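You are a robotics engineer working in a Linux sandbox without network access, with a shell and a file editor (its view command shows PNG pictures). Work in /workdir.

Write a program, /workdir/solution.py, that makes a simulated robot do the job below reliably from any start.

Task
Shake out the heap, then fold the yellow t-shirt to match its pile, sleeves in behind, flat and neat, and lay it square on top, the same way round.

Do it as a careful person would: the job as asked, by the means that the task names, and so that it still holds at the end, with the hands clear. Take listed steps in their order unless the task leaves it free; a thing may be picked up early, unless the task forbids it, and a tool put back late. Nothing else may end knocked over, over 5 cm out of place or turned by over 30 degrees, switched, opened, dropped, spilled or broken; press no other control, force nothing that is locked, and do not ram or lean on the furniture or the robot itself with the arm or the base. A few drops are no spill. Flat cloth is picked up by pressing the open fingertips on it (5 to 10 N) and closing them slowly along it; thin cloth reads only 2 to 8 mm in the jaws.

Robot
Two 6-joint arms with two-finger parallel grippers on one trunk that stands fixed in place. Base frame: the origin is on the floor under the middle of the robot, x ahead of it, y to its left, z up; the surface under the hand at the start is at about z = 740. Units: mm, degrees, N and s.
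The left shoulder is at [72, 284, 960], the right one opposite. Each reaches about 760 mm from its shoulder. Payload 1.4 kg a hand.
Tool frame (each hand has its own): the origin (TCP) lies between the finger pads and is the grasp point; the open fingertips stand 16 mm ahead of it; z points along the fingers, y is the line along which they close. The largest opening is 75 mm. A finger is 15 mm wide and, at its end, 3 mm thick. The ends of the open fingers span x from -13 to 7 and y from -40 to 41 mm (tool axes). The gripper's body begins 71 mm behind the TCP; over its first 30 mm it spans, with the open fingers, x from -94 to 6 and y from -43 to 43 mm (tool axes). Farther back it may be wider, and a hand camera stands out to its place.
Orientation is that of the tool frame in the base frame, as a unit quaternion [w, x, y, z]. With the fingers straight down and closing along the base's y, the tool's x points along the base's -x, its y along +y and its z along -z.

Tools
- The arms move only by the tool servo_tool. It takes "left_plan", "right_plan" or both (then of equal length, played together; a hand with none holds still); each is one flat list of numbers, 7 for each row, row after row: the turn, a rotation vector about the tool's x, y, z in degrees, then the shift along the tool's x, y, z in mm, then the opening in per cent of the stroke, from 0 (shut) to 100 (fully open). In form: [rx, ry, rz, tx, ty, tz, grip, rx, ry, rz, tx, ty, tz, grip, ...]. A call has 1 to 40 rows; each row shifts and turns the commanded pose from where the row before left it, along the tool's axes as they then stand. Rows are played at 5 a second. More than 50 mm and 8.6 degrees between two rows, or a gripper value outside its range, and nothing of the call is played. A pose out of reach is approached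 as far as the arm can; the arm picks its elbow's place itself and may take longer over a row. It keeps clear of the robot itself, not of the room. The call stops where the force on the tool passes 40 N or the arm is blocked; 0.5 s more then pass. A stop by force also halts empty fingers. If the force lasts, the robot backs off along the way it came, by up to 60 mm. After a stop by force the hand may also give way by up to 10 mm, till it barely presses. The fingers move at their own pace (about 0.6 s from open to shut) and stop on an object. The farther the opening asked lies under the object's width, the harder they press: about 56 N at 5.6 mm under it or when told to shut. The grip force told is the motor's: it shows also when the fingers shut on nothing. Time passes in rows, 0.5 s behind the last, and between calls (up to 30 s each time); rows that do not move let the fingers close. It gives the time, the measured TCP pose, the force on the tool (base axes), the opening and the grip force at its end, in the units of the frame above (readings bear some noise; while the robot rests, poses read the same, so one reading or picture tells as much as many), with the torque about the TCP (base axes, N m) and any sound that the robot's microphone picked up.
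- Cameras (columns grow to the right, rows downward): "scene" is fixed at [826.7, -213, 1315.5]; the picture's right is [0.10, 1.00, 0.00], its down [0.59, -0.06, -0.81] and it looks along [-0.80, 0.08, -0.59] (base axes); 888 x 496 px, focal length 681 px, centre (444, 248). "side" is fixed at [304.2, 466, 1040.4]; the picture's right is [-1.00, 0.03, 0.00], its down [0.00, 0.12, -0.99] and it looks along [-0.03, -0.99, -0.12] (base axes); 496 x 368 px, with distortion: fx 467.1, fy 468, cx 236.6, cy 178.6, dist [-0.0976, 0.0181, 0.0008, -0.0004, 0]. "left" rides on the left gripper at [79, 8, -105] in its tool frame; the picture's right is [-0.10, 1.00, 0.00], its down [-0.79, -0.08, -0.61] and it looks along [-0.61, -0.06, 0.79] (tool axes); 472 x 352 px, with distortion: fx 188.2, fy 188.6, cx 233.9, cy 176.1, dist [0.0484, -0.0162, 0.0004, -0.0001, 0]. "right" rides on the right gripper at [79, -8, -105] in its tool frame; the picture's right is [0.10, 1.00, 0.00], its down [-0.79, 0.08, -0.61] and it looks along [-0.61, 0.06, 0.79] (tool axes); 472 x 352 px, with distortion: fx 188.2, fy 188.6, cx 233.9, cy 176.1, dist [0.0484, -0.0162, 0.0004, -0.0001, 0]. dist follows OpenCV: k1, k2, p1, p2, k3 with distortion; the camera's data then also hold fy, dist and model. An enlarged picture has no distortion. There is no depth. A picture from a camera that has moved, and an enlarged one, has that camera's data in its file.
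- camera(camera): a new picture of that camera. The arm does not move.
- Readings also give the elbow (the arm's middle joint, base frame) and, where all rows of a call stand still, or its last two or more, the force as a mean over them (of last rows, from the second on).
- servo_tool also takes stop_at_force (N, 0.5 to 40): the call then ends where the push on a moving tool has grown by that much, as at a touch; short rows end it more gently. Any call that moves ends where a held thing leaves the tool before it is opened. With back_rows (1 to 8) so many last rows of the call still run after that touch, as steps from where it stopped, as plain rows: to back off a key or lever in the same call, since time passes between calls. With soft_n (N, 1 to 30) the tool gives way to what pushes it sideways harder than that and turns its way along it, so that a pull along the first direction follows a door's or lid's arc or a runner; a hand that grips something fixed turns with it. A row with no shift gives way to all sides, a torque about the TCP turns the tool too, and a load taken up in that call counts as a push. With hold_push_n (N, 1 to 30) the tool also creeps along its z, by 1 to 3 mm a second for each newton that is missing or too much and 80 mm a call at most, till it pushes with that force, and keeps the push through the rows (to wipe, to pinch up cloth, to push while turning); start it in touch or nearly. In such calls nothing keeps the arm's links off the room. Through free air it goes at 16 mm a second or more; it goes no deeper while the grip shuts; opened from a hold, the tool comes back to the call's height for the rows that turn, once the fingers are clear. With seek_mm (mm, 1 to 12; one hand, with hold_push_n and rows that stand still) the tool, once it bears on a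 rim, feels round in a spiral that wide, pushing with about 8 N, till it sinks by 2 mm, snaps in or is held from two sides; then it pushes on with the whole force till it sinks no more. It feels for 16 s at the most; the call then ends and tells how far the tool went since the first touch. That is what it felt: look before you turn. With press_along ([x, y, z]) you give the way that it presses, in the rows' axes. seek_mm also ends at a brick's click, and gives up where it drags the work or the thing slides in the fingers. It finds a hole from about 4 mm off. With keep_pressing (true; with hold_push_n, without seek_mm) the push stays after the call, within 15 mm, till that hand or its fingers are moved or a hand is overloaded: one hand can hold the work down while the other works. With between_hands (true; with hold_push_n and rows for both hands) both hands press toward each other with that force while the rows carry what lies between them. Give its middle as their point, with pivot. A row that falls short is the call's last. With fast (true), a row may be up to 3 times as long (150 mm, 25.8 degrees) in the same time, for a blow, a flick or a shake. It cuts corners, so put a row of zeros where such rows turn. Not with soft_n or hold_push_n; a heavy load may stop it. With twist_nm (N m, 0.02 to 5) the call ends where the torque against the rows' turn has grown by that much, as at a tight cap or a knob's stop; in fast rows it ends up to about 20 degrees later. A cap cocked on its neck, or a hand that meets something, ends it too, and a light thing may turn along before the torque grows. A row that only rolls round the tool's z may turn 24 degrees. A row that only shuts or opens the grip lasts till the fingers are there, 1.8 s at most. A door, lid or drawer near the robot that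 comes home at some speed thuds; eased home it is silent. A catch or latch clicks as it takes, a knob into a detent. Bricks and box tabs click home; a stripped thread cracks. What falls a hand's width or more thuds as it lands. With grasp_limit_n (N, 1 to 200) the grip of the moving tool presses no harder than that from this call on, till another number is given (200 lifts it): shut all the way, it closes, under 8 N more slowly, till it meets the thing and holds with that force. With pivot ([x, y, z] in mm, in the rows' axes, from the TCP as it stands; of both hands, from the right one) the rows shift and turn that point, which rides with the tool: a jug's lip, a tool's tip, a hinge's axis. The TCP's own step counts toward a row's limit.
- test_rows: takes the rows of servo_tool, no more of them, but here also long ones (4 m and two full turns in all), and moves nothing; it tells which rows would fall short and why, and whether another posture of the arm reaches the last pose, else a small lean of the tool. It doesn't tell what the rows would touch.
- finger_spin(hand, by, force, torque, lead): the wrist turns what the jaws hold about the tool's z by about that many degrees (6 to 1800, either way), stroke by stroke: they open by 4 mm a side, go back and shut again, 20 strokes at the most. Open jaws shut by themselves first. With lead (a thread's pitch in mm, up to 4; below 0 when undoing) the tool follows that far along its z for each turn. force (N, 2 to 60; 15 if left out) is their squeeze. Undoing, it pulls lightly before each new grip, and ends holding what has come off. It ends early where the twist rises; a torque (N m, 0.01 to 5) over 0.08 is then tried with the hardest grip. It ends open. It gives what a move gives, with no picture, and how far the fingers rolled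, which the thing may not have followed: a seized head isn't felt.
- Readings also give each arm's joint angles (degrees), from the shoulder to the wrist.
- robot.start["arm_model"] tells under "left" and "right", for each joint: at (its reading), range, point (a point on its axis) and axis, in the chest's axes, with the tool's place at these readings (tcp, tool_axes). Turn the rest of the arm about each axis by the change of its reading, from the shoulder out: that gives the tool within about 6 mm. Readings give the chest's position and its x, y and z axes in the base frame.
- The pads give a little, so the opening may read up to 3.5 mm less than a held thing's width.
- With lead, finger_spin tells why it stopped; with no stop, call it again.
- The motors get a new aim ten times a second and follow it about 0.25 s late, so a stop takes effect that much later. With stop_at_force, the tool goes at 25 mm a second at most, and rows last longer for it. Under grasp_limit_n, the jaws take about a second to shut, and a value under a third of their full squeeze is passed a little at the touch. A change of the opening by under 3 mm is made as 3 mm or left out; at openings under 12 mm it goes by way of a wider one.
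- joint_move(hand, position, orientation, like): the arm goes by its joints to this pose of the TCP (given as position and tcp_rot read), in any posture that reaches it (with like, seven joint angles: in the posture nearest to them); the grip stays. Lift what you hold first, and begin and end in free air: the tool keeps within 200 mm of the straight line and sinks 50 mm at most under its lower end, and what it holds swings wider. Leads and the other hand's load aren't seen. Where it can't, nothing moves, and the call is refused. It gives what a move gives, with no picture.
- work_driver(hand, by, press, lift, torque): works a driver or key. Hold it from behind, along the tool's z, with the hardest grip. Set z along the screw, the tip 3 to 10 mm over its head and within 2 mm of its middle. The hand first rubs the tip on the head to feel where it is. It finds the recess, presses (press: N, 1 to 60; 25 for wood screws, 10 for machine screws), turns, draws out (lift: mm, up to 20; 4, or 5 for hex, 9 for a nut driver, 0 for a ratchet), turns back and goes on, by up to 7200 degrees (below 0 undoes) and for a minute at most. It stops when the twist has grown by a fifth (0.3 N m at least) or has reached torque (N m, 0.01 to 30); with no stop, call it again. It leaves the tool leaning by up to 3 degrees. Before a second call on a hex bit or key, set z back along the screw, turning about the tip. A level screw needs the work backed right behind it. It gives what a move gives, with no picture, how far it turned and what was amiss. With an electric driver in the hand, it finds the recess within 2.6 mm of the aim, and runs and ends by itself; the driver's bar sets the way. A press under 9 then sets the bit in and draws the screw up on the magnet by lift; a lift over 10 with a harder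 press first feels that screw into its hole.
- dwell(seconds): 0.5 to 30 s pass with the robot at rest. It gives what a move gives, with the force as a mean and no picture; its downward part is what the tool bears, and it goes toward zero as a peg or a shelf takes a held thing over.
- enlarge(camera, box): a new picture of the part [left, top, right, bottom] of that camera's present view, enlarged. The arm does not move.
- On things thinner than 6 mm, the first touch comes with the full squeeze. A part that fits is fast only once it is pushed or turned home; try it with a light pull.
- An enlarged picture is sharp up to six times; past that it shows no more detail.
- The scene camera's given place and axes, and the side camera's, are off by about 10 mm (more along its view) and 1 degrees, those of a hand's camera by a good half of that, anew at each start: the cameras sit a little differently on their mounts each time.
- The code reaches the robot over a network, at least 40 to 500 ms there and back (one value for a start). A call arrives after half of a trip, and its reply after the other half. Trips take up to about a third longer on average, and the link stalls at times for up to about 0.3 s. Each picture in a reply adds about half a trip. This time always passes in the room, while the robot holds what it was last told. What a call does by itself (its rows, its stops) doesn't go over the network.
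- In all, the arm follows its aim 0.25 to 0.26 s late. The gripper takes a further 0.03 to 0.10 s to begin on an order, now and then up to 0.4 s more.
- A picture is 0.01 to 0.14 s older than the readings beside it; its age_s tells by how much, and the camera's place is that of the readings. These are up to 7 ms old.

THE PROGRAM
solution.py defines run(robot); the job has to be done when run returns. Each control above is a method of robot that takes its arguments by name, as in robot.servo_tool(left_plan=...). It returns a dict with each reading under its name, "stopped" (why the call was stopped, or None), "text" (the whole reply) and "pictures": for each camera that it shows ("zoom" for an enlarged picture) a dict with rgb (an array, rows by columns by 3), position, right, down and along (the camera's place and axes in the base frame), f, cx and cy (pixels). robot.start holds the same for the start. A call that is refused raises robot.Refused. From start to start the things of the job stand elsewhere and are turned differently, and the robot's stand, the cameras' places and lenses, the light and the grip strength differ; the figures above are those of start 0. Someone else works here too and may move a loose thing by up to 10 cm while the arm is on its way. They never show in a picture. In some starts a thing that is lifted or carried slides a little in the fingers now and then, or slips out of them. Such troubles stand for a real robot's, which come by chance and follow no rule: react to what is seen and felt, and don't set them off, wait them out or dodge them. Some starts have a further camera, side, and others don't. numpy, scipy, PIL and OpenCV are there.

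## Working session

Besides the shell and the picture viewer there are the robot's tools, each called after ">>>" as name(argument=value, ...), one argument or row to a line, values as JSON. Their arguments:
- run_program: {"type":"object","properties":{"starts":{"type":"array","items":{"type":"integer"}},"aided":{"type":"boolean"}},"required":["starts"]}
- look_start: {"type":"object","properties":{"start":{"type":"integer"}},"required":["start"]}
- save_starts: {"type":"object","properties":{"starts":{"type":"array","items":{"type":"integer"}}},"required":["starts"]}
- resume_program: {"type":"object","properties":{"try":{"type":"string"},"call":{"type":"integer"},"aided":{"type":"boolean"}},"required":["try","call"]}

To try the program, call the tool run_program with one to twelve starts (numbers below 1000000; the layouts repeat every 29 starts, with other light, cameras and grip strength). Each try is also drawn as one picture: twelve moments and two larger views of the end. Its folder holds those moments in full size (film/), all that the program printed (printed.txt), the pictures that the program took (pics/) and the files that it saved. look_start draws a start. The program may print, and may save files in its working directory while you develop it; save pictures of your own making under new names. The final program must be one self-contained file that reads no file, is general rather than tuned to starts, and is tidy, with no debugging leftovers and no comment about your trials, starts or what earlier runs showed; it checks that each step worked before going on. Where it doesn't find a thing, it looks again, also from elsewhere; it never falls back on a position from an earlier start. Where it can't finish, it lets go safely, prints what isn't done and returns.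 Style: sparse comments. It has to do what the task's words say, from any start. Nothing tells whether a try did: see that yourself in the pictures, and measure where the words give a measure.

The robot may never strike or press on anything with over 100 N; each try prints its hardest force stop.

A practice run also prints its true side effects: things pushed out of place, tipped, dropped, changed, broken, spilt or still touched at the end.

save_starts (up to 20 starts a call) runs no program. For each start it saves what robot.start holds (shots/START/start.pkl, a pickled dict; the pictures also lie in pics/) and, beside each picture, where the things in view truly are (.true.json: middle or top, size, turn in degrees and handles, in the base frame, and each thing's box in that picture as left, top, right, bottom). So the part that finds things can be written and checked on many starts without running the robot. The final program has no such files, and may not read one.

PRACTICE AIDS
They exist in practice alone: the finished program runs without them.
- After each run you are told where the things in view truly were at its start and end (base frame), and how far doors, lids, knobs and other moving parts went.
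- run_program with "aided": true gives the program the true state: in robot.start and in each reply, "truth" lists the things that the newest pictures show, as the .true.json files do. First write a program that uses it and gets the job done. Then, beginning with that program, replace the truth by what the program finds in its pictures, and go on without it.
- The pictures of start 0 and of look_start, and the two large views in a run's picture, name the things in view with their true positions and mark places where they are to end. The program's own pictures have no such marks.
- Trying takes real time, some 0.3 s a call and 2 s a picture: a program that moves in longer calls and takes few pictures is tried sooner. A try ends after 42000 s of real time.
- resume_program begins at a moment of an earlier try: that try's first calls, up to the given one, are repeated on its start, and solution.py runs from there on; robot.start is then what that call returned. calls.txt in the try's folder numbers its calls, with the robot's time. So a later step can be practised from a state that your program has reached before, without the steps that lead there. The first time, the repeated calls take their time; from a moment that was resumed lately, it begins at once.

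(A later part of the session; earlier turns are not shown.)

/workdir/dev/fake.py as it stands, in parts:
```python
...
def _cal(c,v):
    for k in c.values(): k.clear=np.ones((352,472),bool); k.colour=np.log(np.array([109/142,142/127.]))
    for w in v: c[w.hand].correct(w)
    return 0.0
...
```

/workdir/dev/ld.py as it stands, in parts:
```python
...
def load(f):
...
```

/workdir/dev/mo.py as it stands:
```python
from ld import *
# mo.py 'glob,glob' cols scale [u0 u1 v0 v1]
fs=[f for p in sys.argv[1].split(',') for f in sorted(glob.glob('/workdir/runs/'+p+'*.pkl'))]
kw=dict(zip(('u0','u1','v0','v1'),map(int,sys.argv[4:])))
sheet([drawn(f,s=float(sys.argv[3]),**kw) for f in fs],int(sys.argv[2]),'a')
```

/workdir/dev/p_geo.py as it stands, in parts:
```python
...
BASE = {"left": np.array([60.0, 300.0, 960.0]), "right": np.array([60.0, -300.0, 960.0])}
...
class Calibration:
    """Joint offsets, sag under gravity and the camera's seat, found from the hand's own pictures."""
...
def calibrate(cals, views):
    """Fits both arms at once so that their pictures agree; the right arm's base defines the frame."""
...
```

View /workdir/v/a.jpg

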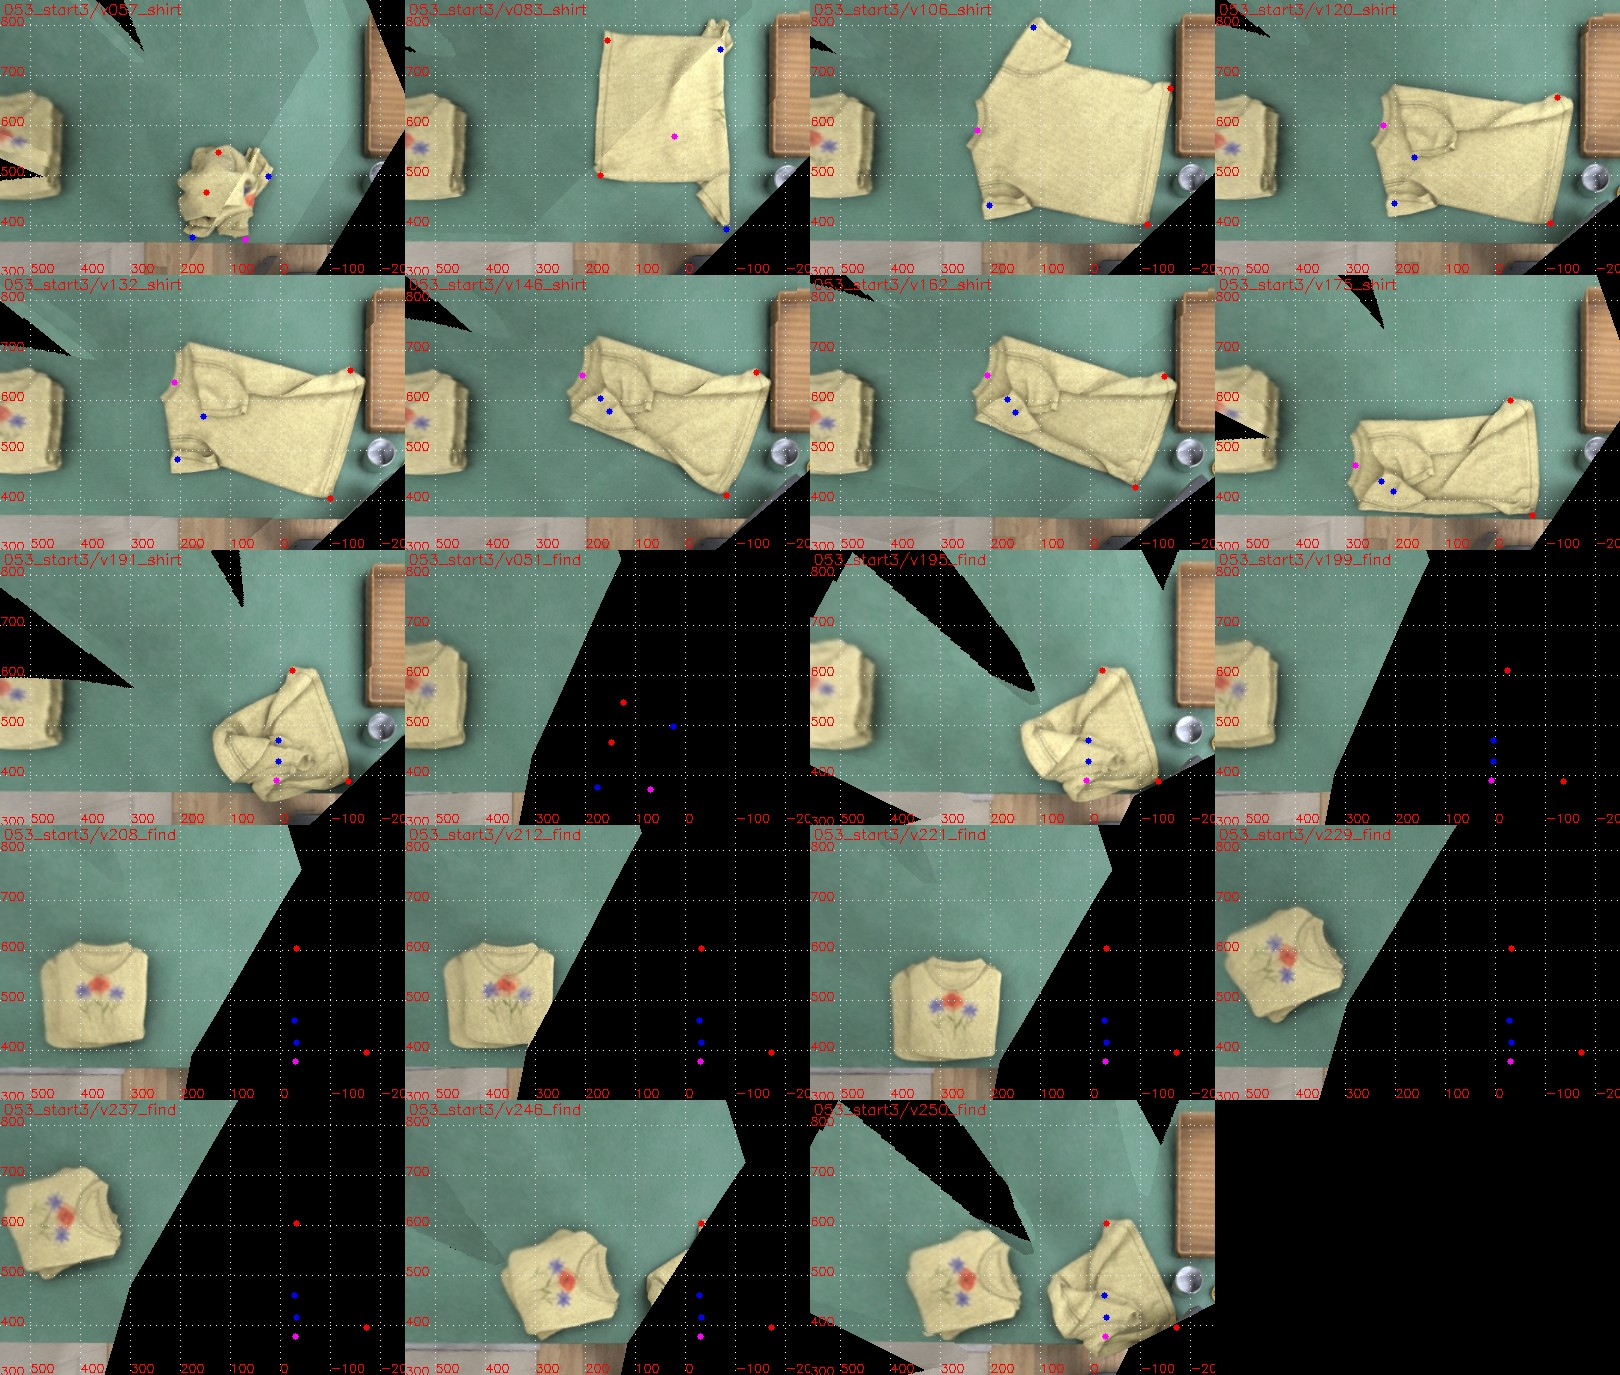

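```bash
cd /workdir/dev; python3 mo.py '053_start2/v*shirt,053_start5/v*shirt' 5 2.6 -290 560 350 930; cd ../runs; for s in 2 5; do grep -v "^pressed\|^closed\|stretch\|aim\|^hung\|^laid" 053_start$s/log.txt | cut -c1-120; done
```

```text
== cal #43 t=49 real 109 top 852.0 open 0.21
== find #51 t=81 real 136 top 852.0 open 0.21 (376, 621, 95) (381, 614, 98)
    box [365. 606.] theta 97 [156. 188.] fill 0.95
    level 48.0
    push [  1  -9 120] [484. 607.] 86.69
behind   #53 t=85.7 r uv [252. 599. 754.] err [-3. -2.  1.] F [-1. -1. -0.] open 0.0 st [46.  9. 90.]
pushed   #54 t=89.9 r uv [418. 626. 761.] err [ 0.  4. 14.] F [-2. -1.  2.] open 0.0 st [57.  2. 90.]
== find #59 t=96 real 153 top 852.0 open 0.21 (521, 636, 90) (515, 629, 93)
    box [505. 620.] theta 90 [161. 191.] fill 0.93
== shirt #65 t=102 real 159 top 852.0 open 0.21
    fit 15.86 20.0 20.0 0.22 True [118. 570.] [-94. -33.]
pinched  #71 t=109.3 l uv [101. 432. 758.] err [4. 0. 2.] F [ 0. -0.  0.] open 2.4 st [32. -0. -0.]
pinched  #71 t=109.3 r uv [-22. 556. 748.] err [-5. -0. -4.] F [-0.  1.  0.] open 2.4 st [ -0.  -0. -21.]
    lane [273. 606.] [-111.  585.] 406.19
== shirt #90 t=137 real 649 top 766.0 open 0.69
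    fit 11.37 17.62 4.71 0.72 False [-249.  571.] [98. 22.]
slid     #94 t=144.1 r uv [ 47. 583. 744.] err [-5. 12. 14.] F [-2.  3.  9.] open 74.4 st [-0. -0.  3.]
== shirt #102 t=151 real 757 top 766.0 open 0.68
    fit 10.64 17.33 3.41 0.69 False [-209.  542.] [98. 20.]
pinched  #108 t=159.6 l uv [174. 483. 762.] err [7. 1. 2.] F [ 0. -3. -0.] open 0.0 st [ 44. -10.  -3.]
pinched  #108 t=159.6 r uv [142. 745. 765.] err [ 1. -0.  6.] F [-1. -2.  1.] open 1.2 st [  20.  -33. -108.]
    FAILED the arms would come too close
== shirt #119 t=172 real 822 top 765.0 open 0.67
    fit 10.66 17.62 3.15 0.7 False [-204.  541.] [98. 21.]
pinched  #125 t=180.7 l uv [176. 487. 763.] err [4. 1. 3.] F [-1. -3.  1.] open 0.0 st [ 44. -11.  -2.]
pinched  #125 t=180.7 r uv [140. 739. 766.] err [0. 1. 8.] F [-2. -2.  0.] open 0.0 st [  19.  -29. -108.]
pinched  #131 t=187.0 l uv [181. 483. 764.] err [5. 2. 4.] F [ 0. -3.  0.] open 0.0 st [44. -8.  0.]
pinched  #131 t=187.0 r uv [138. 742. 764.] err [1. 0. 6.] F [-3. -2.  2.] open 2.0 st [  19.  -28. -108.]
    FAILED the arms would come too close
== shirt #142 t=200 real 1009 top 767.0 open 0.68
    fit 10.99 18.16 3.73 0.7 False [-186.  554.] [98. 21.]
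pinched  #148 t=208.6 l uv [194. 502. 765.] err [2. 2. 5.] F [-0.  0.  0.] open 0.0 st [ 47. -12.  -1.]
pinched  #148 t=208.6 r uv [145. 754. 761.] err [-0. -2.  2.] F [-1. -1. -1.] open 3.6 st [ 27. -30.  45.]
pinched  #153 t=214.4 l uv [193. 496. 768.] err [4. 3. 8.] F [-0. -2. -0.] open 0.0 st [48. -9.  1.]
pinched  #158 t=220.3 l uv [186. 495. 765.] err [5. 1. 5.] F [ 1. -3.  0.] open 0.0 st [48. -6.  3.]
    FAILED the fingers did not catch the cloth
== shirt #169 t=233 real 1357 top 768.0 open 0.68
    fit 10.61 18.08 3.08 0.7 False [-184.  557.] [98. 21.]
pinched  #175 t=240.8 l uv [199. 503. 766.] err [5. 2. 5.] F [ 0. -4.  1.] open 0.0 st [ 49. -12.  -1.]
pinched  #175 t=240.8 r uv [155. 765. 762.] err [ 2. -3.  3.] F [-2. -2.  0.] open 2.8 st [ 31. -25.  30.]
pinched  #180 t=246.6 l uv [196. 502. 766.] err [6. 1. 6.] F [ 1. -0. -0.] open 0.0 st [47. -9.  1.]
pinched  #185 t=252.3 l uv [190. 498. 768.] err [6. 1. 7.] F [-0. -3. -0.] open 0.0 st [48. -7.  3.]
    FAILED the fingers did not catch the cloth
== shirt #196 t=265 real 1674 top 768.0 open 0.67
    fit 10.66 18.05 3.03 0.7 False [-182.  560.] [98. 21.]
pinched  #202 t=273.0 l uv [200. 505. 764.] err [4. 2. 4.] F [ 0. -4.  0.] open 0.0 st [ 49. -12.  -1.]
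pinched  #202 t=273.0 r uv [163. 776. 764.] err [ 2. -2.  5.] F [-1. -0. -0.] open 2.8 st [ 33. -27.  28.]
pinched  #207 t=279.0 l uv [201. 504. 766.] err [7. 1. 6.] F [ 1. -4.  1.] open 0.0 st [47. -9.  1.]
pinched  #212 t=285.1 l uv [186. 502. 764.] err [ 3. -0.  3.] F [-0. -4.  1.] open 0.0 st [48. -7.  3.]
    FAILED the fingers did not catch the cloth
== shirt #223 t=298 real 2020 top 769.0 open 0.67
    fit 10.45 18.12 2.52 0.7 False [-178.  568.] [98. 18.]
pinched  #229 t=305.6 l uv [202. 505. 764.] err [6. 1. 3.] F [-0. -2. -1.] open 0.0 st [ 49. -11.  -2.]
pinched  #229 t=305.6 r uv [174. 777. 762.] err [ 1. -1.  2.] F [-2. -2. -0.] open 2.8 st [ 35. -27.  28.]
pinched  #234 t=311.5 l uv [199. 505. 765.] err [5. 1. 4.] F [-0. -0.  1.] open 0.0 st [48. -8.  0.]
pinched  #239 t=317.7 l uv [193. 506. 764.] err [6. 1. 4.] F [ 0. -5.  1.] open 0.0 st [48. -6.  2.]
    FAILED the fingers did not catch the cloth
GAVE UP the shirt could not be laid out flat
END 331.0 home [365. 606.] pile [505. 620.] 7.125015258789034
== cal #43 t=49 real 112 top 852.0 open 0.21
== find #51 t=84 real 138 top 852.0 open 0.21 (455, 604, 89) (460, 599, 91)
    box [455. 587.] theta 90 [158. 192.] fill 0.94
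    level 42.0
    push [ 1  0 45] [500. 587.] 90.0
behind   #53 t=88.1 r uv [342. 588. 755.] err [-3.  1.  2.] F [-2. -1.  2.] open 0.0 st [52.  4. 90.]
pushed   #54 t=90.8 r uv [429. 589. 751.] err [-2.  4.  5.] F [-2. -0.  1.] open 0.0 st [57.  1. 90.]
== find #59 t=96 real 151 top 852.0 open 0.21 (515, 607, 88) (517, 602, 91)
    box [511. 590.] theta 90 [156. 190.] fill 0.95
== shirt #65 t=102 real 158 top 852.0 open 0.21
    fit 15.93 20.0 20.0 0.22 True [134. 626.] [-95. -32.]
pinched  #71 t=111.1 l uv [107. 484. 762.] err [3. 2. 5.] F [ 1. -4.  1.] open 2.4 st [44. -0. -0.]
pinched  #71 t=111.1 r uv [-10. 607. 749.] err [-6.  3. -3.] F [1. 1. 2.] open 2.2 st [ -0.   0. -22.]
    lane [248. 669.] [-136.  651.] 438.89
== shirt #91 t=139 real 703 top 766.0 open 0.64
    fit 11.72 18.08 4.12 0.67 False [-289.  690.] [100.   8.]
slid     #95 t=146.4 r uv [ 18. 664. 744.] err [-6. 15. 17.] F [-1.  2.  7.] open 75.0 st [-0.  0.  5.]
== shirt #103 t=154 real 789 top 766.0 open 0.64
    fit 10.91 17.76 3.44 0.67 False [-243.  672.] [100.   1.]
pinched  #109 t=161.8 l uv [121. 541. 767.] err [ 0. -1.  6.] F [-0. -4.  2.] open 0.0 st [ 60.   3. -12.]
pinched  #109 t=161.8 r uv [122. 807. 761.] err [-1.  1.  2.] F [0. 0. 0.] open 2.2 st [ 39. -29.  26.]
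pinched  #114 t=167.7 l uv [120. 527. 760.] err [ 4. -4. -1.] F [ 1. -3.  1.] open 0.0 st [60.  5. -9.]
pinched  #119 t=173.6 l uv [107. 529. 767.] err [ 1. -1.  6.] F [ 1. -4.  1.] open 0.0 st [60.  8. -7.]
    FAILED the fingers did not catch the cloth
== shirt #130 t=186 real 1089 top 765.0 open 0.65
    fit 10.47 17.82 2.87 0.67 False [-240.  672.] [100.   1.]
pinched  #136 t=194.7 l uv [124. 538. 762.] err [ 2. -2.  0.] F [ 0. -2. -0.] open 0.0 st [ 64.   4. -12.]
pinched  #136 t=194.7 r uv [124. 810. 764.] err [-1.  1.  4.] F [-1. -1.  0.] open 2.2 st [ 39. -29.  26.]
pinched  #141 t=200.8 l uv [126. 530. 756.] err [ 3. -2. -5.] F [ 0. -2.  1.] open 0.0 st [64.  6. -9.]
pinched  #146 t=206.8 l uv [116. 527. 753.] err [ 4. -5. -9.] F [ 1. -2.  1.] open 0.0 st [64.  8. -6.]
    FAILED the fingers did not catch the cloth
== shirt #157 t=220 real 1348 top 765.0 open 0.65
    fit 10.38 17.91 2.8 0.68 False [-236.  674.] [100.   1.]
pinched  #163 t=228.1 l uv [133. 536. 755.] err [ 3. -4. -7.] F [ 0. -3.  2.] open 0.0 st [ 64.   3. -12.]
pinched  #163 t=228.1 r uv [127. 812. 764.] err [-2.  2.  5.] F [-3. -3.  1.] open 2.6 st [ 38. -20.  14.]
pinched  #168 t=233.9 l uv [125. 536. 760.] err [ 3. -2. -2.] F [ 0. -3.  1.] open 0.0 st [64.  5. -9.]
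pinched  #173 t=240.0 l uv [121. 541. 765.] err [2. 0. 4.] F [ 0. -4.  1.] open 0.0 st [64.  7. -6.]
    FAILED the fingers did not catch the cloth
== shirt #184 t=252 real 1661 top 766.0 open 0.65
    fit 10.25 17.77 2.45 0.67 False [-232.  675.] [100.   2.]
slid     #188 t=259.4 r uv [ 73. 625. 744.] err [-5. 15. 16.] F [-1.  3.  8.] open 74.5 st [-0.  0.  3.]
== shirt #196 t=267 real 1774 top 765.0 open 0.64
    fit 10.86 17.65 2.73 0.66 False [-189.  641.] [100.  -1.]
pinched  #202 t=274.7 l uv [168. 501. 764.] err [ 1. -1.  3.] F [ 0. -4.  0.] open 0.0 st [ 49.  -1. -11.]
pinched  #202 t=274.7 r uv [176. 769. 761.] err [-3.  1.  2.] F [-2. -2. -1.] open 2.7 st [ 36. -22.  18.]
pinched  #207 t=280.6 l uv [171. 504. 767.] err [2. 2. 6.] F [-1.  1.  0.] open 0.0 st [48.  1. -9.]
pinched  #212 t=286.4 l uv [159. 500. 767.] err [ 2. -0.  7.] F [ 0. -2. -0.] open 0.0 st [48.  4. -6.]
    FAILED the fingers did not catch the cloth
== shirt #223 t=299 real 2046 top 765.0 open 0.64
    fit 10.4 17.52 2.06 0.67 False [-182.  637.] [100.   1.]
pinched  #229 t=307.0 l uv [180. 507. 764.] err [ 5. -0.  4.] F [ 0.  1. -1.] open 0.0 st [ 49.  -3. -10.]
pinched  #229 t=307.0 r uv [187. 778. 763.] err [-3. -1.  4.] F [-2. -3.  1.] open 2.4 st [ 38. -19.  13.]
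pinched  #234 t=313.0 l uv [173. 509. 763.] err [3. 3. 3.] F [ 1. -3.  1.] open 0.0 st [48.  0. -7.]
pinched  #239 t=318.9 l uv [167. 504. 769.] err [5. 2. 8.] F [ 0. -3.  1.] open 0.0 st [49.  3. -5.]
    FAILED the fingers did not catch the cloth
GAVE UP the shirt could not be laid out flat
END 331.9 home [455. 587.] pile [511. 590.] 0.0
```

View /workdir/v/a.jpg

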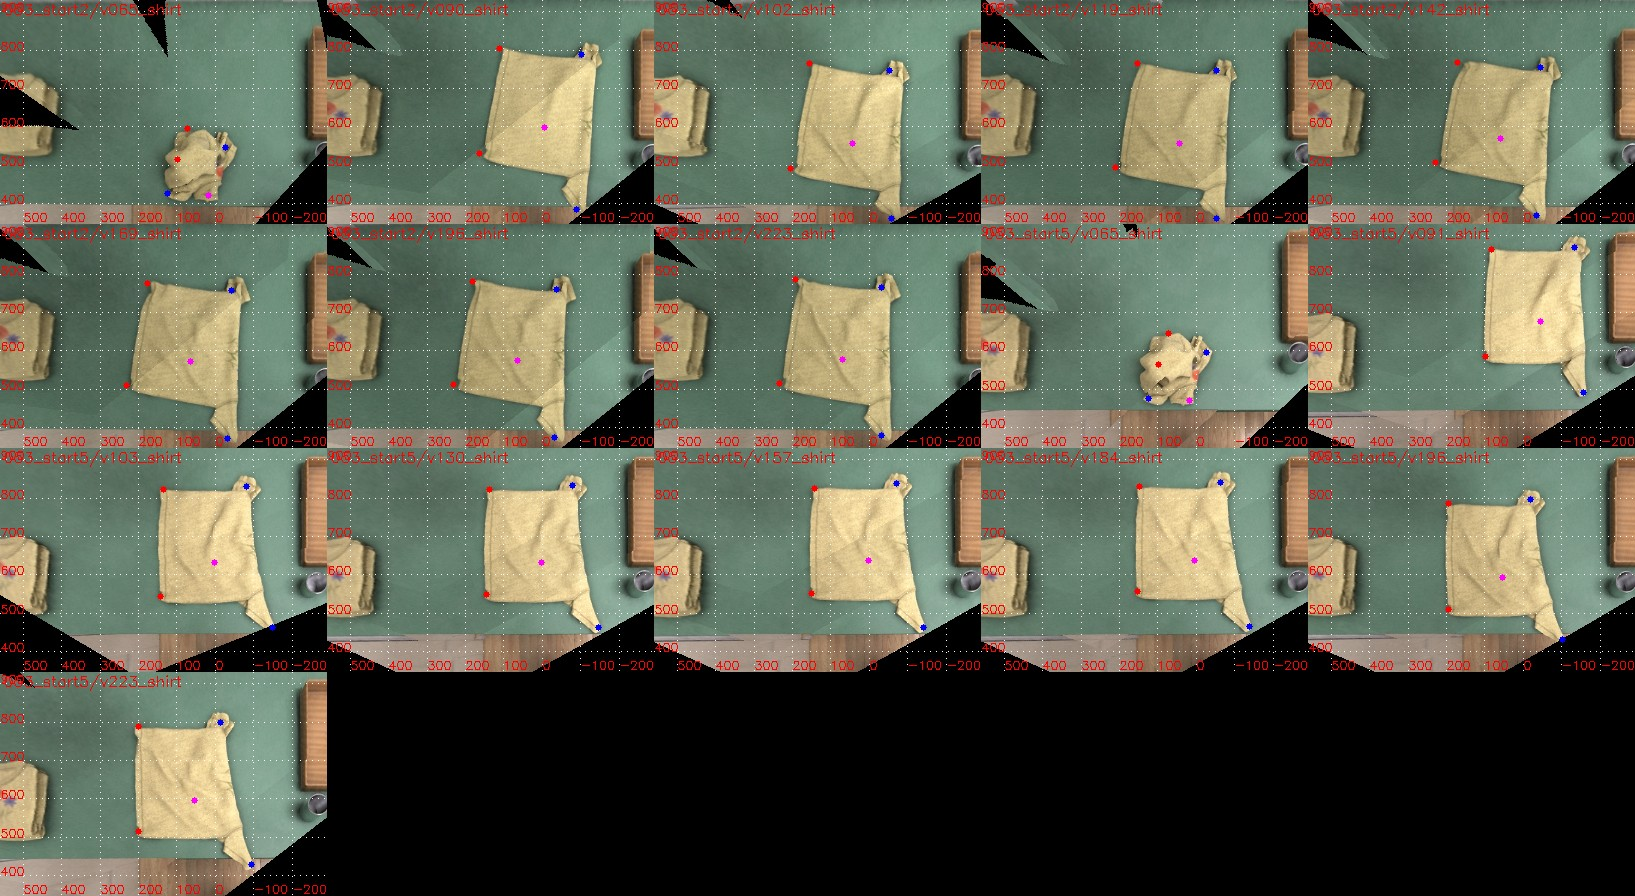

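```bash
cd /workdir/dev; python3 mo.py '053_start6/v*shirt,053_start21/v*shirt' 4 2.2 -290 560 330 900; cd ../runs; for s in 6 21; do grep -v "^pressed\|^closed\|stretch\|aim\|^hung\|^laid" 053_start$s/log.txt | cut -c1-120; done
```

```text
== cal #43 t=58 real 100 top 852.0 open 0.21
== find #51 t=92 real 132 top 852.0 open 0.21 (414, 668, 104) (421, 660, 107)
    box [422. 654.] theta 108 [165. 191.] fill 0.95
    level 46.0
    push [  1 -27  30] [452. 659.] 100.61
behind   #53 t=96.6 r uv [305. 642. 755.] err [-1. -1.  2.] F [-0. -1.  1.] open 0.0 st [53.  2. 90.]
pushed   #54 t=99.5 r uv [372. 676. 753.] err [-3.  3.  6.] F [-1. -1.  0.] open 0.0 st [57.  1. 90.]
== find #59 t=106 real 147 top 852.0 open 0.21 (467, 674, 88) (470, 668, 91)
    box [472. 657.] theta 90 [163. 197.] fill 0.95
== shirt #65 t=113 real 153 top 852.0 open 0.21
    fit 16.06 19.76 20.0 0.23 False [ 20. 456.] [97. 23.]
pinched  #71 t=122.5 l uv [165. 438. 756.] err [5. 1. 0.] F [ 1. -3.  0.] open 3.4 st [28. -0. -0.]
pinched  #71 t=122.5 r uv [ 39. 549. 748.] err [-5.  1. -4.] F [0. 1. 0.] open 2.8 st [ -0.   0. -11.]
    lane [283. 607.] [-101.  587.] 429.16
== shirt #91 t=155 real 790 top 762.0 open 0.65
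    fit 10.59 14.84 4.51 0.69 True [-251.  568.] [100.  -8.]
pinched  #97 t=163.9 l uv [111. 417. 757.] err [ 6. -2. -2.] F [ 1. -2.  1.] open 0.0 st [ 29.   0. -20.]
pinched  #97 t=163.9 r uv [126. 665. 758.] err [ 4. -2.  3.] F [-2. -3. -0.] open 2.8 st [ 3. -3. 69.]
pinched  #102 t=170.6 l uv [112. 422. 760.] err [ 7. -0.  2.] F [ 1. -3. -0.] open 0.0 st [ 28.   4. -18.]
pinched  #107 t=177.5 l uv [ 95. 424. 761.] err [-1.  0.  3.] F [ 0. -2. -1.] open 2.2 st [ 29.   7. -17.]
    lane [-71. 587.] [361. 565.] 267.25
== shirt #123 t=205 real 1383 top 764.0 open 0.94
    fit 5.45 8.06 4.54 1.02 False [ -9. 568.] [100.   4.]
    side -1.0 1733 435 -388.45 -72.83 [192. 185. 142.]
    edge [ 98. 754.] [-182.  115.]
pinched  #128 t=212.9 r uv [117. 741. 761.] err [-0.  0.  3.] F [-1. -3. -0.] open 2.0 st [ 21.  22. -38.]
    held at 168.16 118.82
folded   #129 t=215.4 r uv [119. 597. 758.] err [5. 3. 5.] F [ 0. -0.  0.] open 2.0 st [ 32. -26. -70.]
== shirt #137 t=225 real 1574 top 776.0 open 0.8
    side -1.0 0 440 -385.34 -72.66 [ 98. 113. 155.]
    edge [361. 714.] [-143.  371.]
    FAILED the cloth lies out of reach
== shirt #147 t=239 real 1586 top 776.0 open 0.8
    side -1.0 0 428 -384.76 -72.03 [ 98. 114. 156.]
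    edge [361. 712.] [-142.  369.]
    FAILED the cloth lies out of reach
== shirt #157 t=252 real 1597 top 776.0 open 0.8
    side -1.0 0 434 -384.33 -72.67 [ 97. 114. 155.]
    edge [360. 712.] [-141.  369.]
    FAILED the cloth lies out of reach
== shirt #167 t=265 real 1608 top 776.0 open 0.8
    side -1.0 0 431 -384.65 -72.18 [ 97. 114. 154.]
    edge [361. 712.] [-142.  369.]
    FAILED the cloth lies out of reach
== shirt #177 t=278 real 1617 top 776.0 open 0.8
GAVE UP a side of the shirt would not stay folded
END 284.8 home [422. 654.] pile [472. 657.] 18.43494987487793
== cal #43 t=41 real 106 top 852.0 open 0.21
== find #51 t=76 real 134 top 852.0 open 0.21 (338, 659, 92) (342, 653, 94)
    box [333. 653.] theta 92 [161. 192.] fill 0.94
    level 42.0
    push [  1   0 120] [453. 657.] 91.97
behind   #53 t=79.8 r uv [219. 649. 755.] err [-3. -1.  2.] F [-1. -0.  0.] open 0.0 st [46. 11. 90.]
pushed   #54 t=83.8 r uv [381. 657. 752.] err [-2.  2.  5.] F [-1. -0.  0.] open 0.0 st [56.  2. 90.]
== find #59 t=89 real 150 top 852.0 open 0.21 (469, 678, 97) (470, 671, 99)
    box [459. 672.] theta 99 [157. 190.] fill 0.95
== shirt #65 t=94 real 156 top 852.0 open 0.21
    fit 16.1 19.77 20.0 0.22 False [-70. 475.] [97. 23.]
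pinched  #71 t=101.0 l uv [ 72. 446. 760.] err [4. 2. 3.] F [0. 1. 0.] open 3.1 st [36.  0.  0.]
pinched  #71 t=101.0 r uv [-48. 567. 749.] err [-3.  1. -3.] F [ 1.  1. -1.] open 2.4 st [ -0.  -0. -25.]
    lane [261. 629.] [-124.  610.] 436.97
== shirt #91 t=128 real 636 top 764.0 open 0.68
    fit 10.81 14.72 4.53 0.7 True [-267.  625.] [ 99. -13.]
pinched  #97 t=134.5 l uv [ 88. 444. 758.] err [ 8. -0. -1.] F [-0. -3. -0.] open 1.4 st [ 37.   1. -17.]
pinched  #97 t=134.5 r uv [102. 692. 758.] err [-1. -2.  2.] F [-1. -1. -1.] open 2.4 st [ 10. -15.  62.]
    lane [-49. 606.] [359. 598.] 292.38
== shirt #114 t=158 real 933 top 767.0 open 0.95
    fit 6.15 9.49 6.98 0.98 False [-11. 658.] [100.  -9.]
    side -1.0 1556 421 -446.54 8.2 [188. 144. 146.]
slid     #118 t=164.0 r uv [ 99. 567. 743.] err [ 8. 17. 13.] F [1. 2. 6.] open 74.8 st [-0. -0.  5.]
== shirt #126 t=170 real 1012 top 765.0 open 0.95
    side -1.0 1822 425 -426.64 -18.81 [197. 144. 143.]
    edge [101. 814.] [-186.  115.]
pinched  #131 t=175.4 r uv [114. 801. 762.] err [-1.  0.  3.] F [-0.  0.  0.] open 3.1 st [ 35.  25. -24.]
    held at 174.43 118.26
folded   #132 t=178.4 r uv [108. 647. 760.] err [3. 4. 7.] F [-1.  1.  0.] open 2.7 st [ 35. -22. -91.]
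== shirt #140 t=186 real 1181 top 780.0 open 0.76
    side -1.0 0 390 -422.61 -21.16 [ 83. 107. 155.]
    edge [319. 756.] [-137.  332.]
    FAILED the cloth lies out of reach
== shirt #150 t=196 real 1189 top 780.0 open 0.76
    side -1.0 0 391 -422.13 -21.66 [ 84. 107. 155.]
    edge [319. 756.] [-138.  331.]
    FAILED the cloth lies out of reach
== shirt #160 t=205 real 1198 top 780.0 open 0.76
    side -1.0 0 386 -421.57 -22.52 [ 85. 107. 154.]
    edge [320. 756.] [-137.  332.]
    FAILED the cloth lies out of reach
== shirt #170 t=214 real 1206 top 780.0 open 0.76
GAVE UP a side of the shirt would not stay folded
END 219.8 home [333. 653.] pile [459. 672.] -6.555828094482422
```

View /workdir/v/a.jpg

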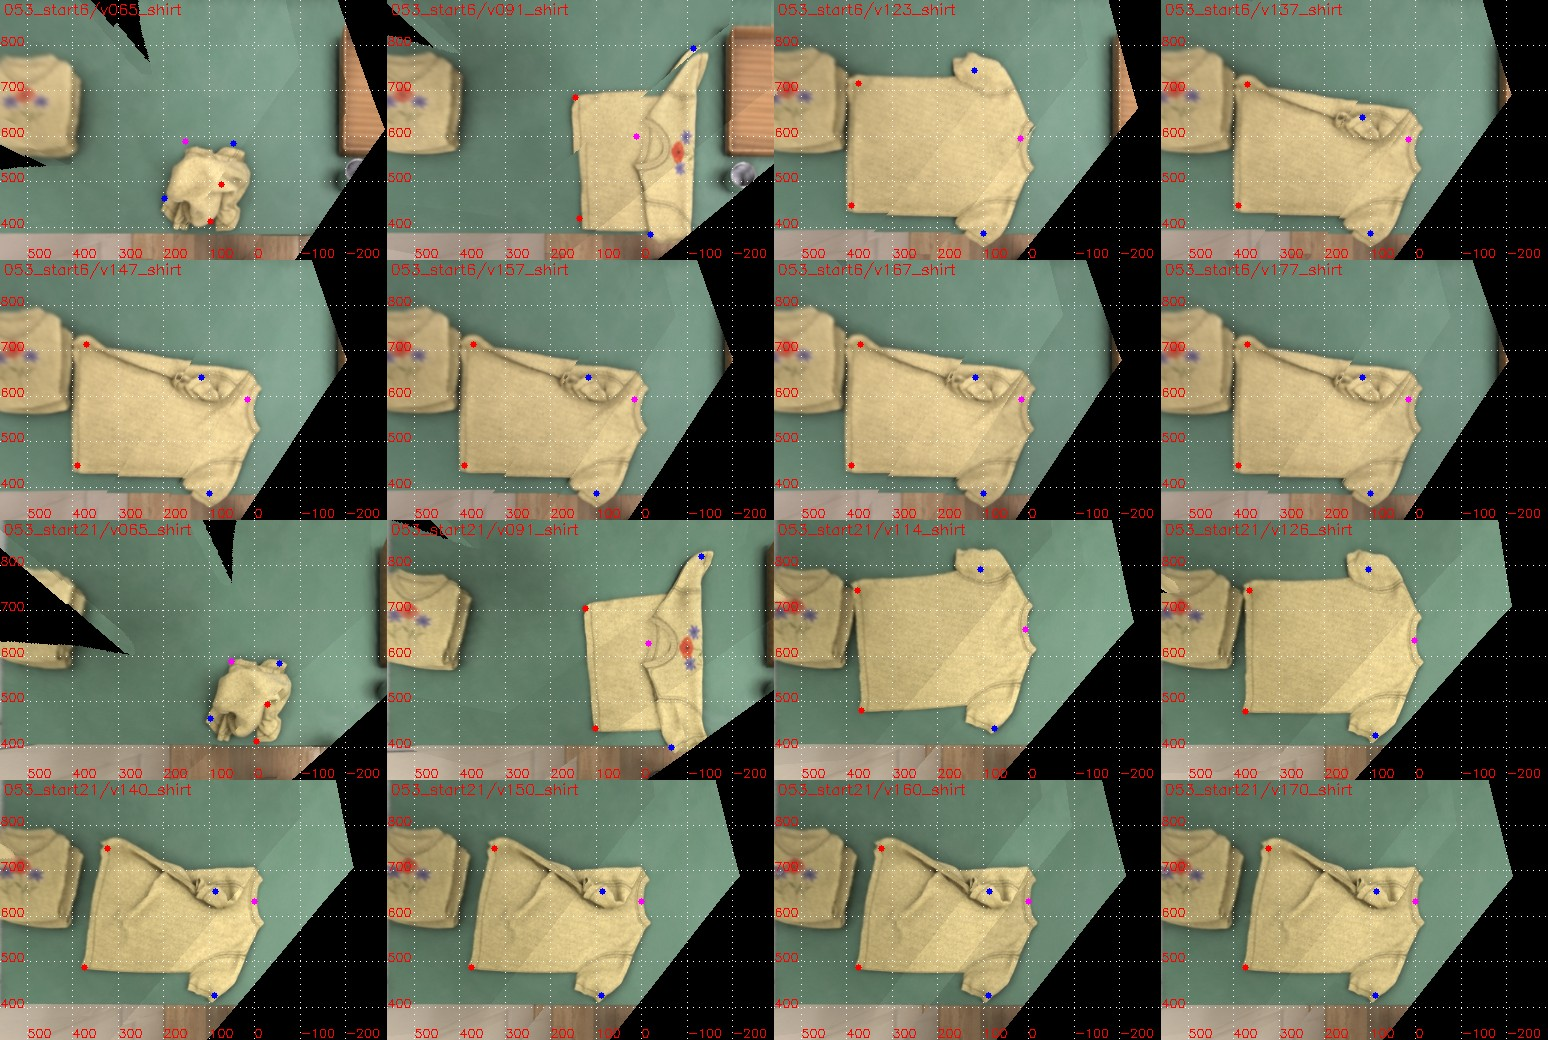

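```bash
cd /workdir/runs; for d in 0[2-5]*; do echo -n "$d: "; ls $d | grep "^v" | sed 's/.pkl//' | tr '\n' ' '; echo; done | cut -c1-200 | grep -v ^053
```

```text
020_start0: 
021_start0: v133_before 
022_start0: v151_laid 
023_start0: 
024_start3: v047_heap v073_lay1 v095_lay2 
025_start3: v101_flat v118_flat1 v138_strip 
026_start3: v142_strip 
027_start3: v142_strip v155_half 
028_start3: v159_pile v163_half v180_flipped 
029_start3: v159_half v168_turned 
030_start3: v172_half v182_turned v201_flipped 
031_start0: v043_cal v047_home v056_near v063_back 
031_start12: v043_cal v047_home v056_near 
031_start19: v043_cal 
031_start4: v043_cal v047_home 
031_start5: v043_cal v047_home v056_near v063_back 
031_start7: v043_cal v047_home v056_near v063_back 
032_start0: 
033_start3: v101_flat v132_strip 
034_start3: v101_flat v114_flat1 v125_strip 
035_start3: v101_flat v114_flat1 v127_flat2 v139_flat3 
036_start3: v101_flat v114_flat1 v127_flat2 v139_flat3 v154_flat4 v165_strip 
037_start3: v175_strip2 v185_half v196_turned 
038_start3: v189_half v200_turned 
039_start3: v211_pile v219_pile v223_pack 
040_start3: 
041_start3: v212_pile v220_pile v229_pile v233_pack v246_stack 
042_start3: v101_flat v115_corner v129_side v141_slid v157_corner v171_side v183_strip2 v197_half v210_pile v218_pile v226_pile v235_pile v239_pack 
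043_start3: v256_stack 
044_start3: v249_pile v253_pack v278_stack 
045_start3: v101_flat v115_corner v129_side v141_slid v158_corner v172_side v184_strip2 v200_half 
046_start3: v204_half v217_pile v225_pile v233_pile v237_pack v261_stack v269_stack2 
047_start3: v251_stack 
048_start3: v204_pile v213_pile v222_pile v231_pile 
049_start3: v204_pile v212_pile v221_pile v230_pile v239_pile 
050_start3: v221_pile v229_pile v238_pile v242_pack 
051_start3: v255_stack v264_stack 
052_start3: v264_pile v273_pile v297_pile 
```

```bash
cd /workdir/dev; python3 mo.py '025_start3/v1,026_start3/v1,027_start3/v155,033_start3/v132,034_start3/v11,034_start3/v12,036_start3/v11,036_start3/v12,036_start3/v13,036_start3/v15,036_start3/v16,037_start3/v17,037_start3/v18,042_start3/v11,042_start3/v12,042_start3/v15,042_start3/v17,042_start3/v19,045_start3/v11,045_start3/v12,045_start3/v15,045_start3/v17,045_start3/v20' 5 1.7 -200 340 330 800
```

```text
(no output)
```

View /workdir/v/a.jpg

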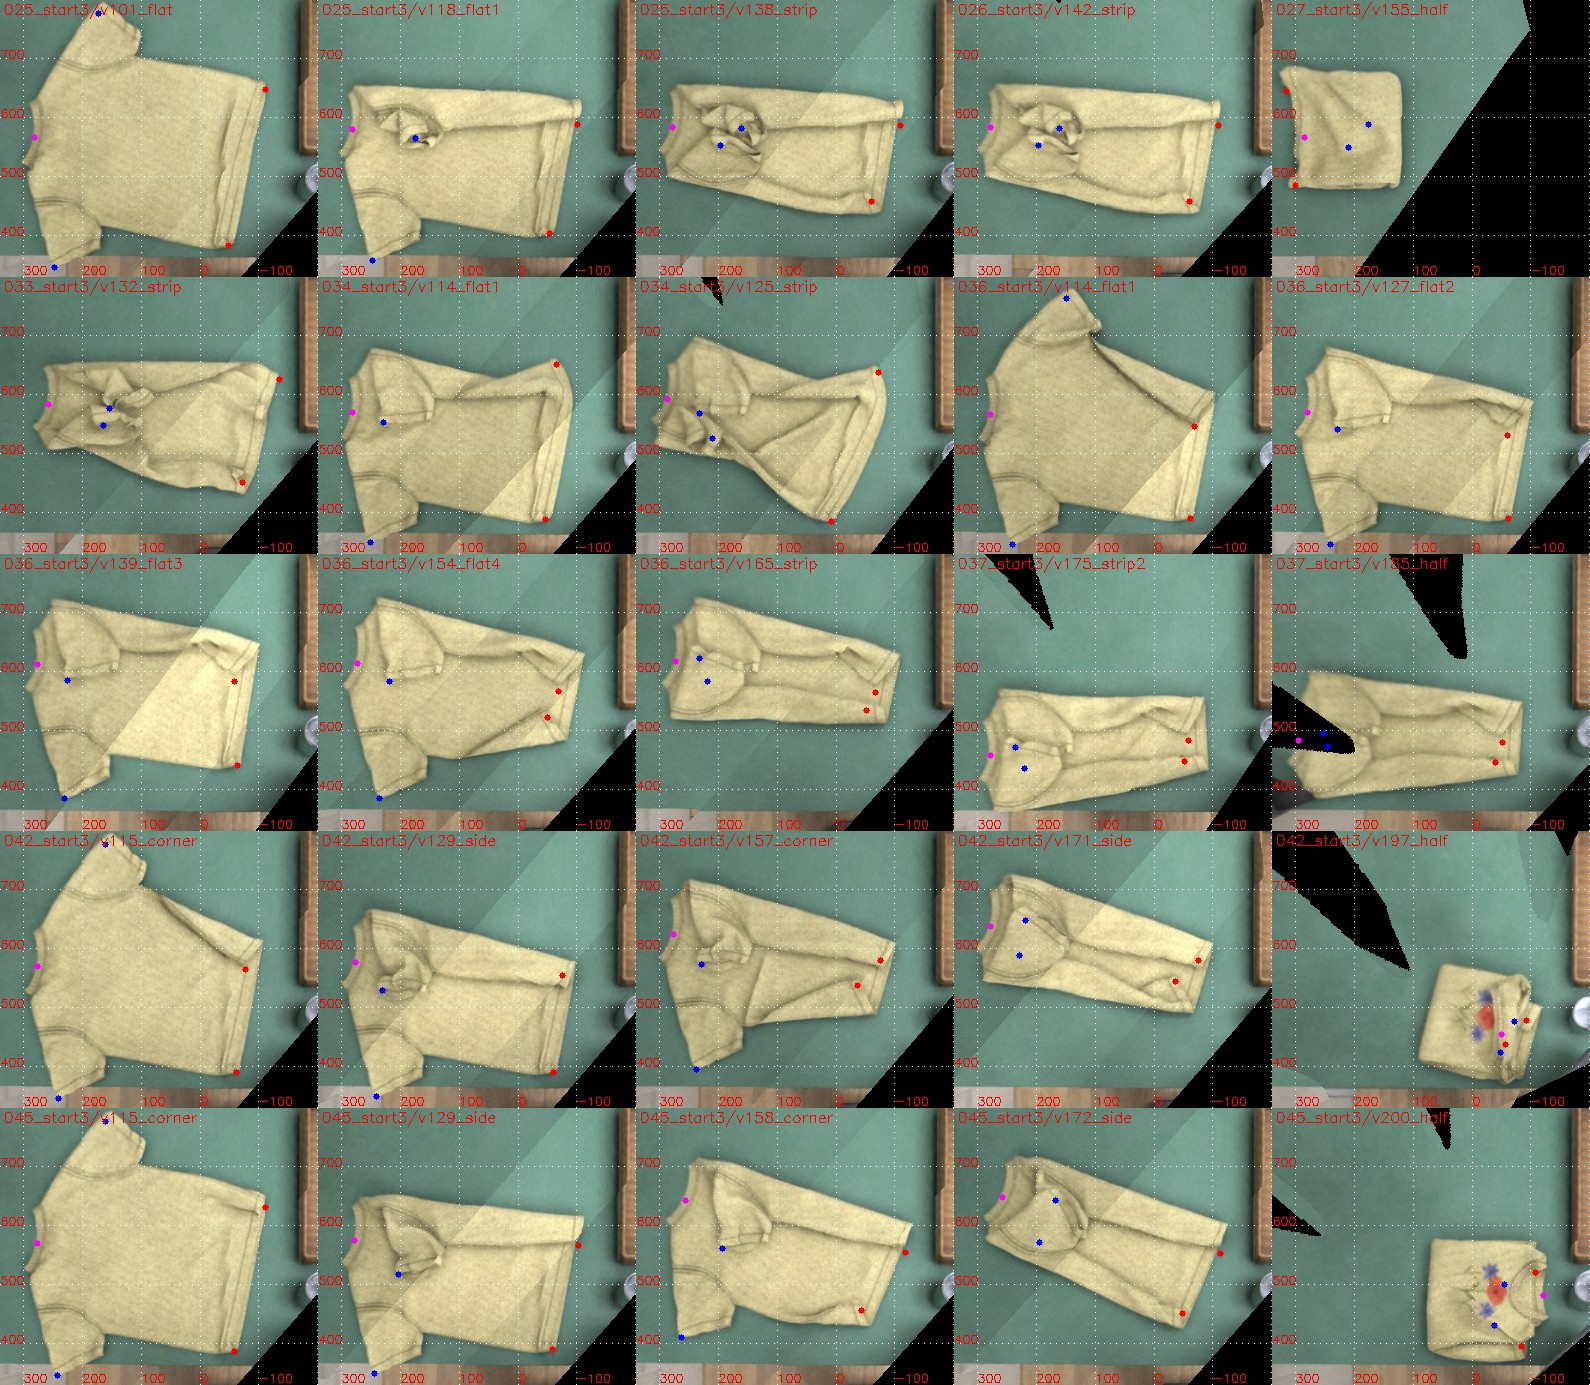

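```bash
cd /workdir/dev; cat > t_c53.py <<'E'
from ld import *
import time
np.set_printoptions(precision=2)
for s in (0,6,3,21,2,5):
    d=load(glob.glob('/workdir/runs/053_start%d/v*_cal.pkl'%s)[0])
    cal=d['cal']
    print(s,'R',cal['right'].x); print('   L',cal['left'].x)
    V=list(d['views'])
    fs=sorted(glob.glob('/workdir/runs/053_start%d/v*_shirt.pkl'%s))
    more=load(fs[0])['views']
    for v in more: print('     q',v.q)
    cal2={h:Calibration(h) for h in BASE}
    t=time.time(); f=calibrate(cal2,V+more); print('  R+',cal2['right'].x,'fit %.2f'%f,'%.0fs'%(time.time()-t))
E
python3 t_c53.py; grep -h "pinched\|closed" ../runs/04[25]_start3/log.txt ../runs/03[68]_start3/log.txt | grep pinched | cut -c1-130
```

```text
0 R [-0.02  0.    0.68  3.94 -1.24 -3.69  2.19  3.82 -6.24  0.03  0.13 -0.06  0.    0.03  0.61 -0.56]
   L [-0.91  0.    0.65  0.43 -1.02 -1.1  -7.05 -3.64 12.21  0.05 -0.52  0.07  0.    0.03  0.59 -0.54]
     q [10.02 -1.4  96.84 80.53  1.13  4.04]
     q [ 9.69  8.19 86.51 80.39  1.13  4.05]
     q [ 9.44 26.76 61.21 79.51  1.2   3.95]
  R+ [-0.02  0.    0.69  3.82 -0.88 -3.92  1.64  3.77 -6.32 -0.03  0.31 -0.09  0.    0.05  0.63 -0.58] fit 0.38 19s
6 R [-0.02  0.    0.55  5.08  0.58  3.79 -0.55 -1.11 -2.82  0.45 -0.06  0.01  0.    0.03  0.64 -0.51]
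   L [-0.66  0.    0.35  0.26 -0.49  1.43  3.05  6.75  0.64 -0.38 -0.3   0.06  0.    0.03  0.6  -0.54]
     q [ 4.7  -1.62 97.51 78.71 -0.3  -3.79]
     q [ 4.55 14.33 79.09 78.83 -0.36 -3.76]
     q [ 4.7  32.75 52.84 77.82 -0.53 -3.41]
  R+ [-0.02  0.    0.34  5.32  0.78  3.45 -0.88 -1.43 -2.58  0.33 -0.   -0.04  0.    0.02  0.63 -0.52] fit 0.56 18s
3 R [-0.    0.   -0.24 -2.28 -1.09 -1.83  3.97 -3.98  1.79 -0.23  0.02 -0.06  0.    0.    0.59 -0.54]
   L [-0.55  0.   -0.22 -2.97  1.04 -0.81  1.05  3.38  3.    0.47  0.29  0.06  0.   -0.01  0.57 -0.52]
     q [ 7.57 -2.   98.58 85.59  0.63  1.81]
     q [ 7.47 14.47 80.14 86.36  0.79  1.48]
     q [ 7.72 32.25 53.29 86.45  0.92  1.51]
  R+ [-0.01  0.   -0.2  -2.4  -1.03 -1.85  3.34 -4.31  1.24 -0.28  0.21 -0.14  0.   -0.    0.57 -0.54] fit 0.36 15s
21 R [ 0.01  0.   -0.26  0.35 -0.89 -0.16 -1.69  0.27  0.46  0.09  0.05 -0.04  0.   -0.01  0.58 -0.56]
   L [ 0.04  0.    0.4   0.16  0.89 -2.25 -1.14 -1.88  6.17  0.45  0.08 -0.12  0.    0.01  0.6  -0.49]
     q [-9.03 -1.31 97.78 83.45  0.76  0.41]
     q [-9.02  4.61 91.7  83.72  0.77  0.4 ]
     q [-9.   24.77 64.99 84.13  0.81  0.36]
  R+ [ 0.01  0.   -0.27  0.36 -0.85 -0.17 -2.06  0.43  0.36  0.12  0.18 -0.06  0.   -0.01  0.57 -0.56] fit 0.34 21s
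2 R [-0.02  0.    0.15  3.44 -1.42  1.19 -0.82  1.53  1.57  0.2  -0.39  0.04  0.    0.01  0.61 -0.53]
   L [-0.42  0.    0.84  0.33 -0.45 -2.29  0.35  1.62 -8.2   0.27 -0.06  0.    0.01  0.05  0.6  -0.55]
     q [-3.51 -1.62 97.67 80.52  1.26 -1.4 ]
     q [-3.35  9.23 86.07 80.78  1.26 -1.25]
     q [-3.55 28.3  59.28 80.58  1.35 -1.13]
  R+ [-0.02  0.    0.31  3.25 -1.35  1.19 -0.69  1.27  1.28  0.13 -0.37  0.01  0.    0.02  0.6  -0.53] fit 0.47 18s
5 R [ -0.01   0.    -0.16   1.69   1.02   4.23   8.56   0.44 -10.8    0.21  -0.16   0.1    0.     0.01   0.63  -0.58]
   L [ 0.64  0.    0.35  1.14 -0.82  0.71  4.25  3.03  0.98 -0.16  0.13 -0.01  0.    0.02  0.6  -0.56]
     q [-6.6  -1.06 98.18 81.18 -1.32 -3.53]
     q [-6.94 18.3  75.14 81.84 -1.32 -3.82]
     q [-7.16 36.36 47.34 80.69 -1.25 -4.01]
  R+ [ -0.01   0.    -0.19   1.7    1.06   4.2    8.62   0.41 -11.1    0.19  -0.14   0.1    0.     0.01   0.62  -0.59] fit 0.39 17s
pinched  #106 t=125.3 r uv [-89. 637. 749.] err [-4. -3. -6.] F [-1.  0.  0.] open 2.2 st [ -7.   5. -54.]
pinched  #120 t=141.8 r uv [159. 779. 764.] err [2. 4. 5.] F [ 0.  1. -1.] open 2.2 st [ 35.  26. -26.]
pinched  #148 t=174.2 r uv [-31. 450. 752.] err [-5. -4. -3.] F [ 0.  0. -0.] open 2.2 st [  8.  -5. -57.]
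pinched  #162 t=190.1 r uv [223. 426. 752.] err [-1. -2. -2.] F [-1. -1.  1.] open 2.2 st [ 0. -9. -2.]
pinched  #189 t=221.5 l uv [266. 395. 757.] err [ 1.  1. -0.] F [ 0. -3.  0.] open 1.9 st [ 22.  -4. -16.]
pinched  #189 t=221.5 r uv [247. 532. 752.] err [-1. -6. -5.] F [-1. -1. -1.] open 1.9 st [  4.  24. -91.]
pinched  #106 t=125.3 r uv [-90. 635. 748.] err [-5. -4. -7.] F [-1.  1.  0.] open 2.2 st [ -7.   5. -54.]
pinched  #120 t=141.8 r uv [159. 779. 765.] err [1. 4. 6.] F [-2. -3.  0.] open 2.2 st [ 35.  26. -26.]
pinched  #149 t=175.4 r uv [-22. 417. 756.] err [-4. -4. -1.] F [ 1. -0. -2.] open 2.2 st [ -8. -17. -34.]
pinched  #163 t=191.1 r uv [246. 433. 750.] err [-2. -3. -5.] F [-1. -0. -0.] open 2.2 st [-2. -9. 11.]
pinched  #190 t=221.8 l uv [258. 420. 758.] err [-1.  2. -0.] F [ 0. -3.  0.] open 3.0 st [ 27.  -5. -10.]
pinched  #190 t=221.8 r uv [250. 537. 755.] err [-0. -6. -4.] F [-1. -1. -0.] open 2.2 st [  6.  33. -84.]
pinched  #105 t=124.7 r uv [-86. 638. 747.] err [-3. -1. -8.] F [0. 2. 0.] open 1.9 st [ -9.   6. -55.]
pinched  #118 t=140.6 r uv [146. 760. 750.] err [ 0. -1. -9.] F [-2. -2.  1.] open 2.2 st [ 31.  29. -35.]
pinched  #145 t=172.2 r uv [-53. 454. 755.] err [-4. -3. -0.] F [-0. -1. -1.] open 2.2 st [  8.  -9. -63.]
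pinched  #158 t=187.6 r uv [214. 402. 746.] err [-4. -5. -8.] F [ 1. -1. -1.] open 2.2 st [  0. -11.  -2.]
pinched  #181 t=216.8 l uv [253. 396. 753.] err [-1.  1. -5.] F [-0. -2.  0.] open 2.2 st [ 22.  -4. -15.]
pinched  #181 t=216.8 r uv [245. 547. 749.] err [-3. -4. -7.] F [ 2.  1. -1.] open 1.9 st [  1.  11. -98.]
```

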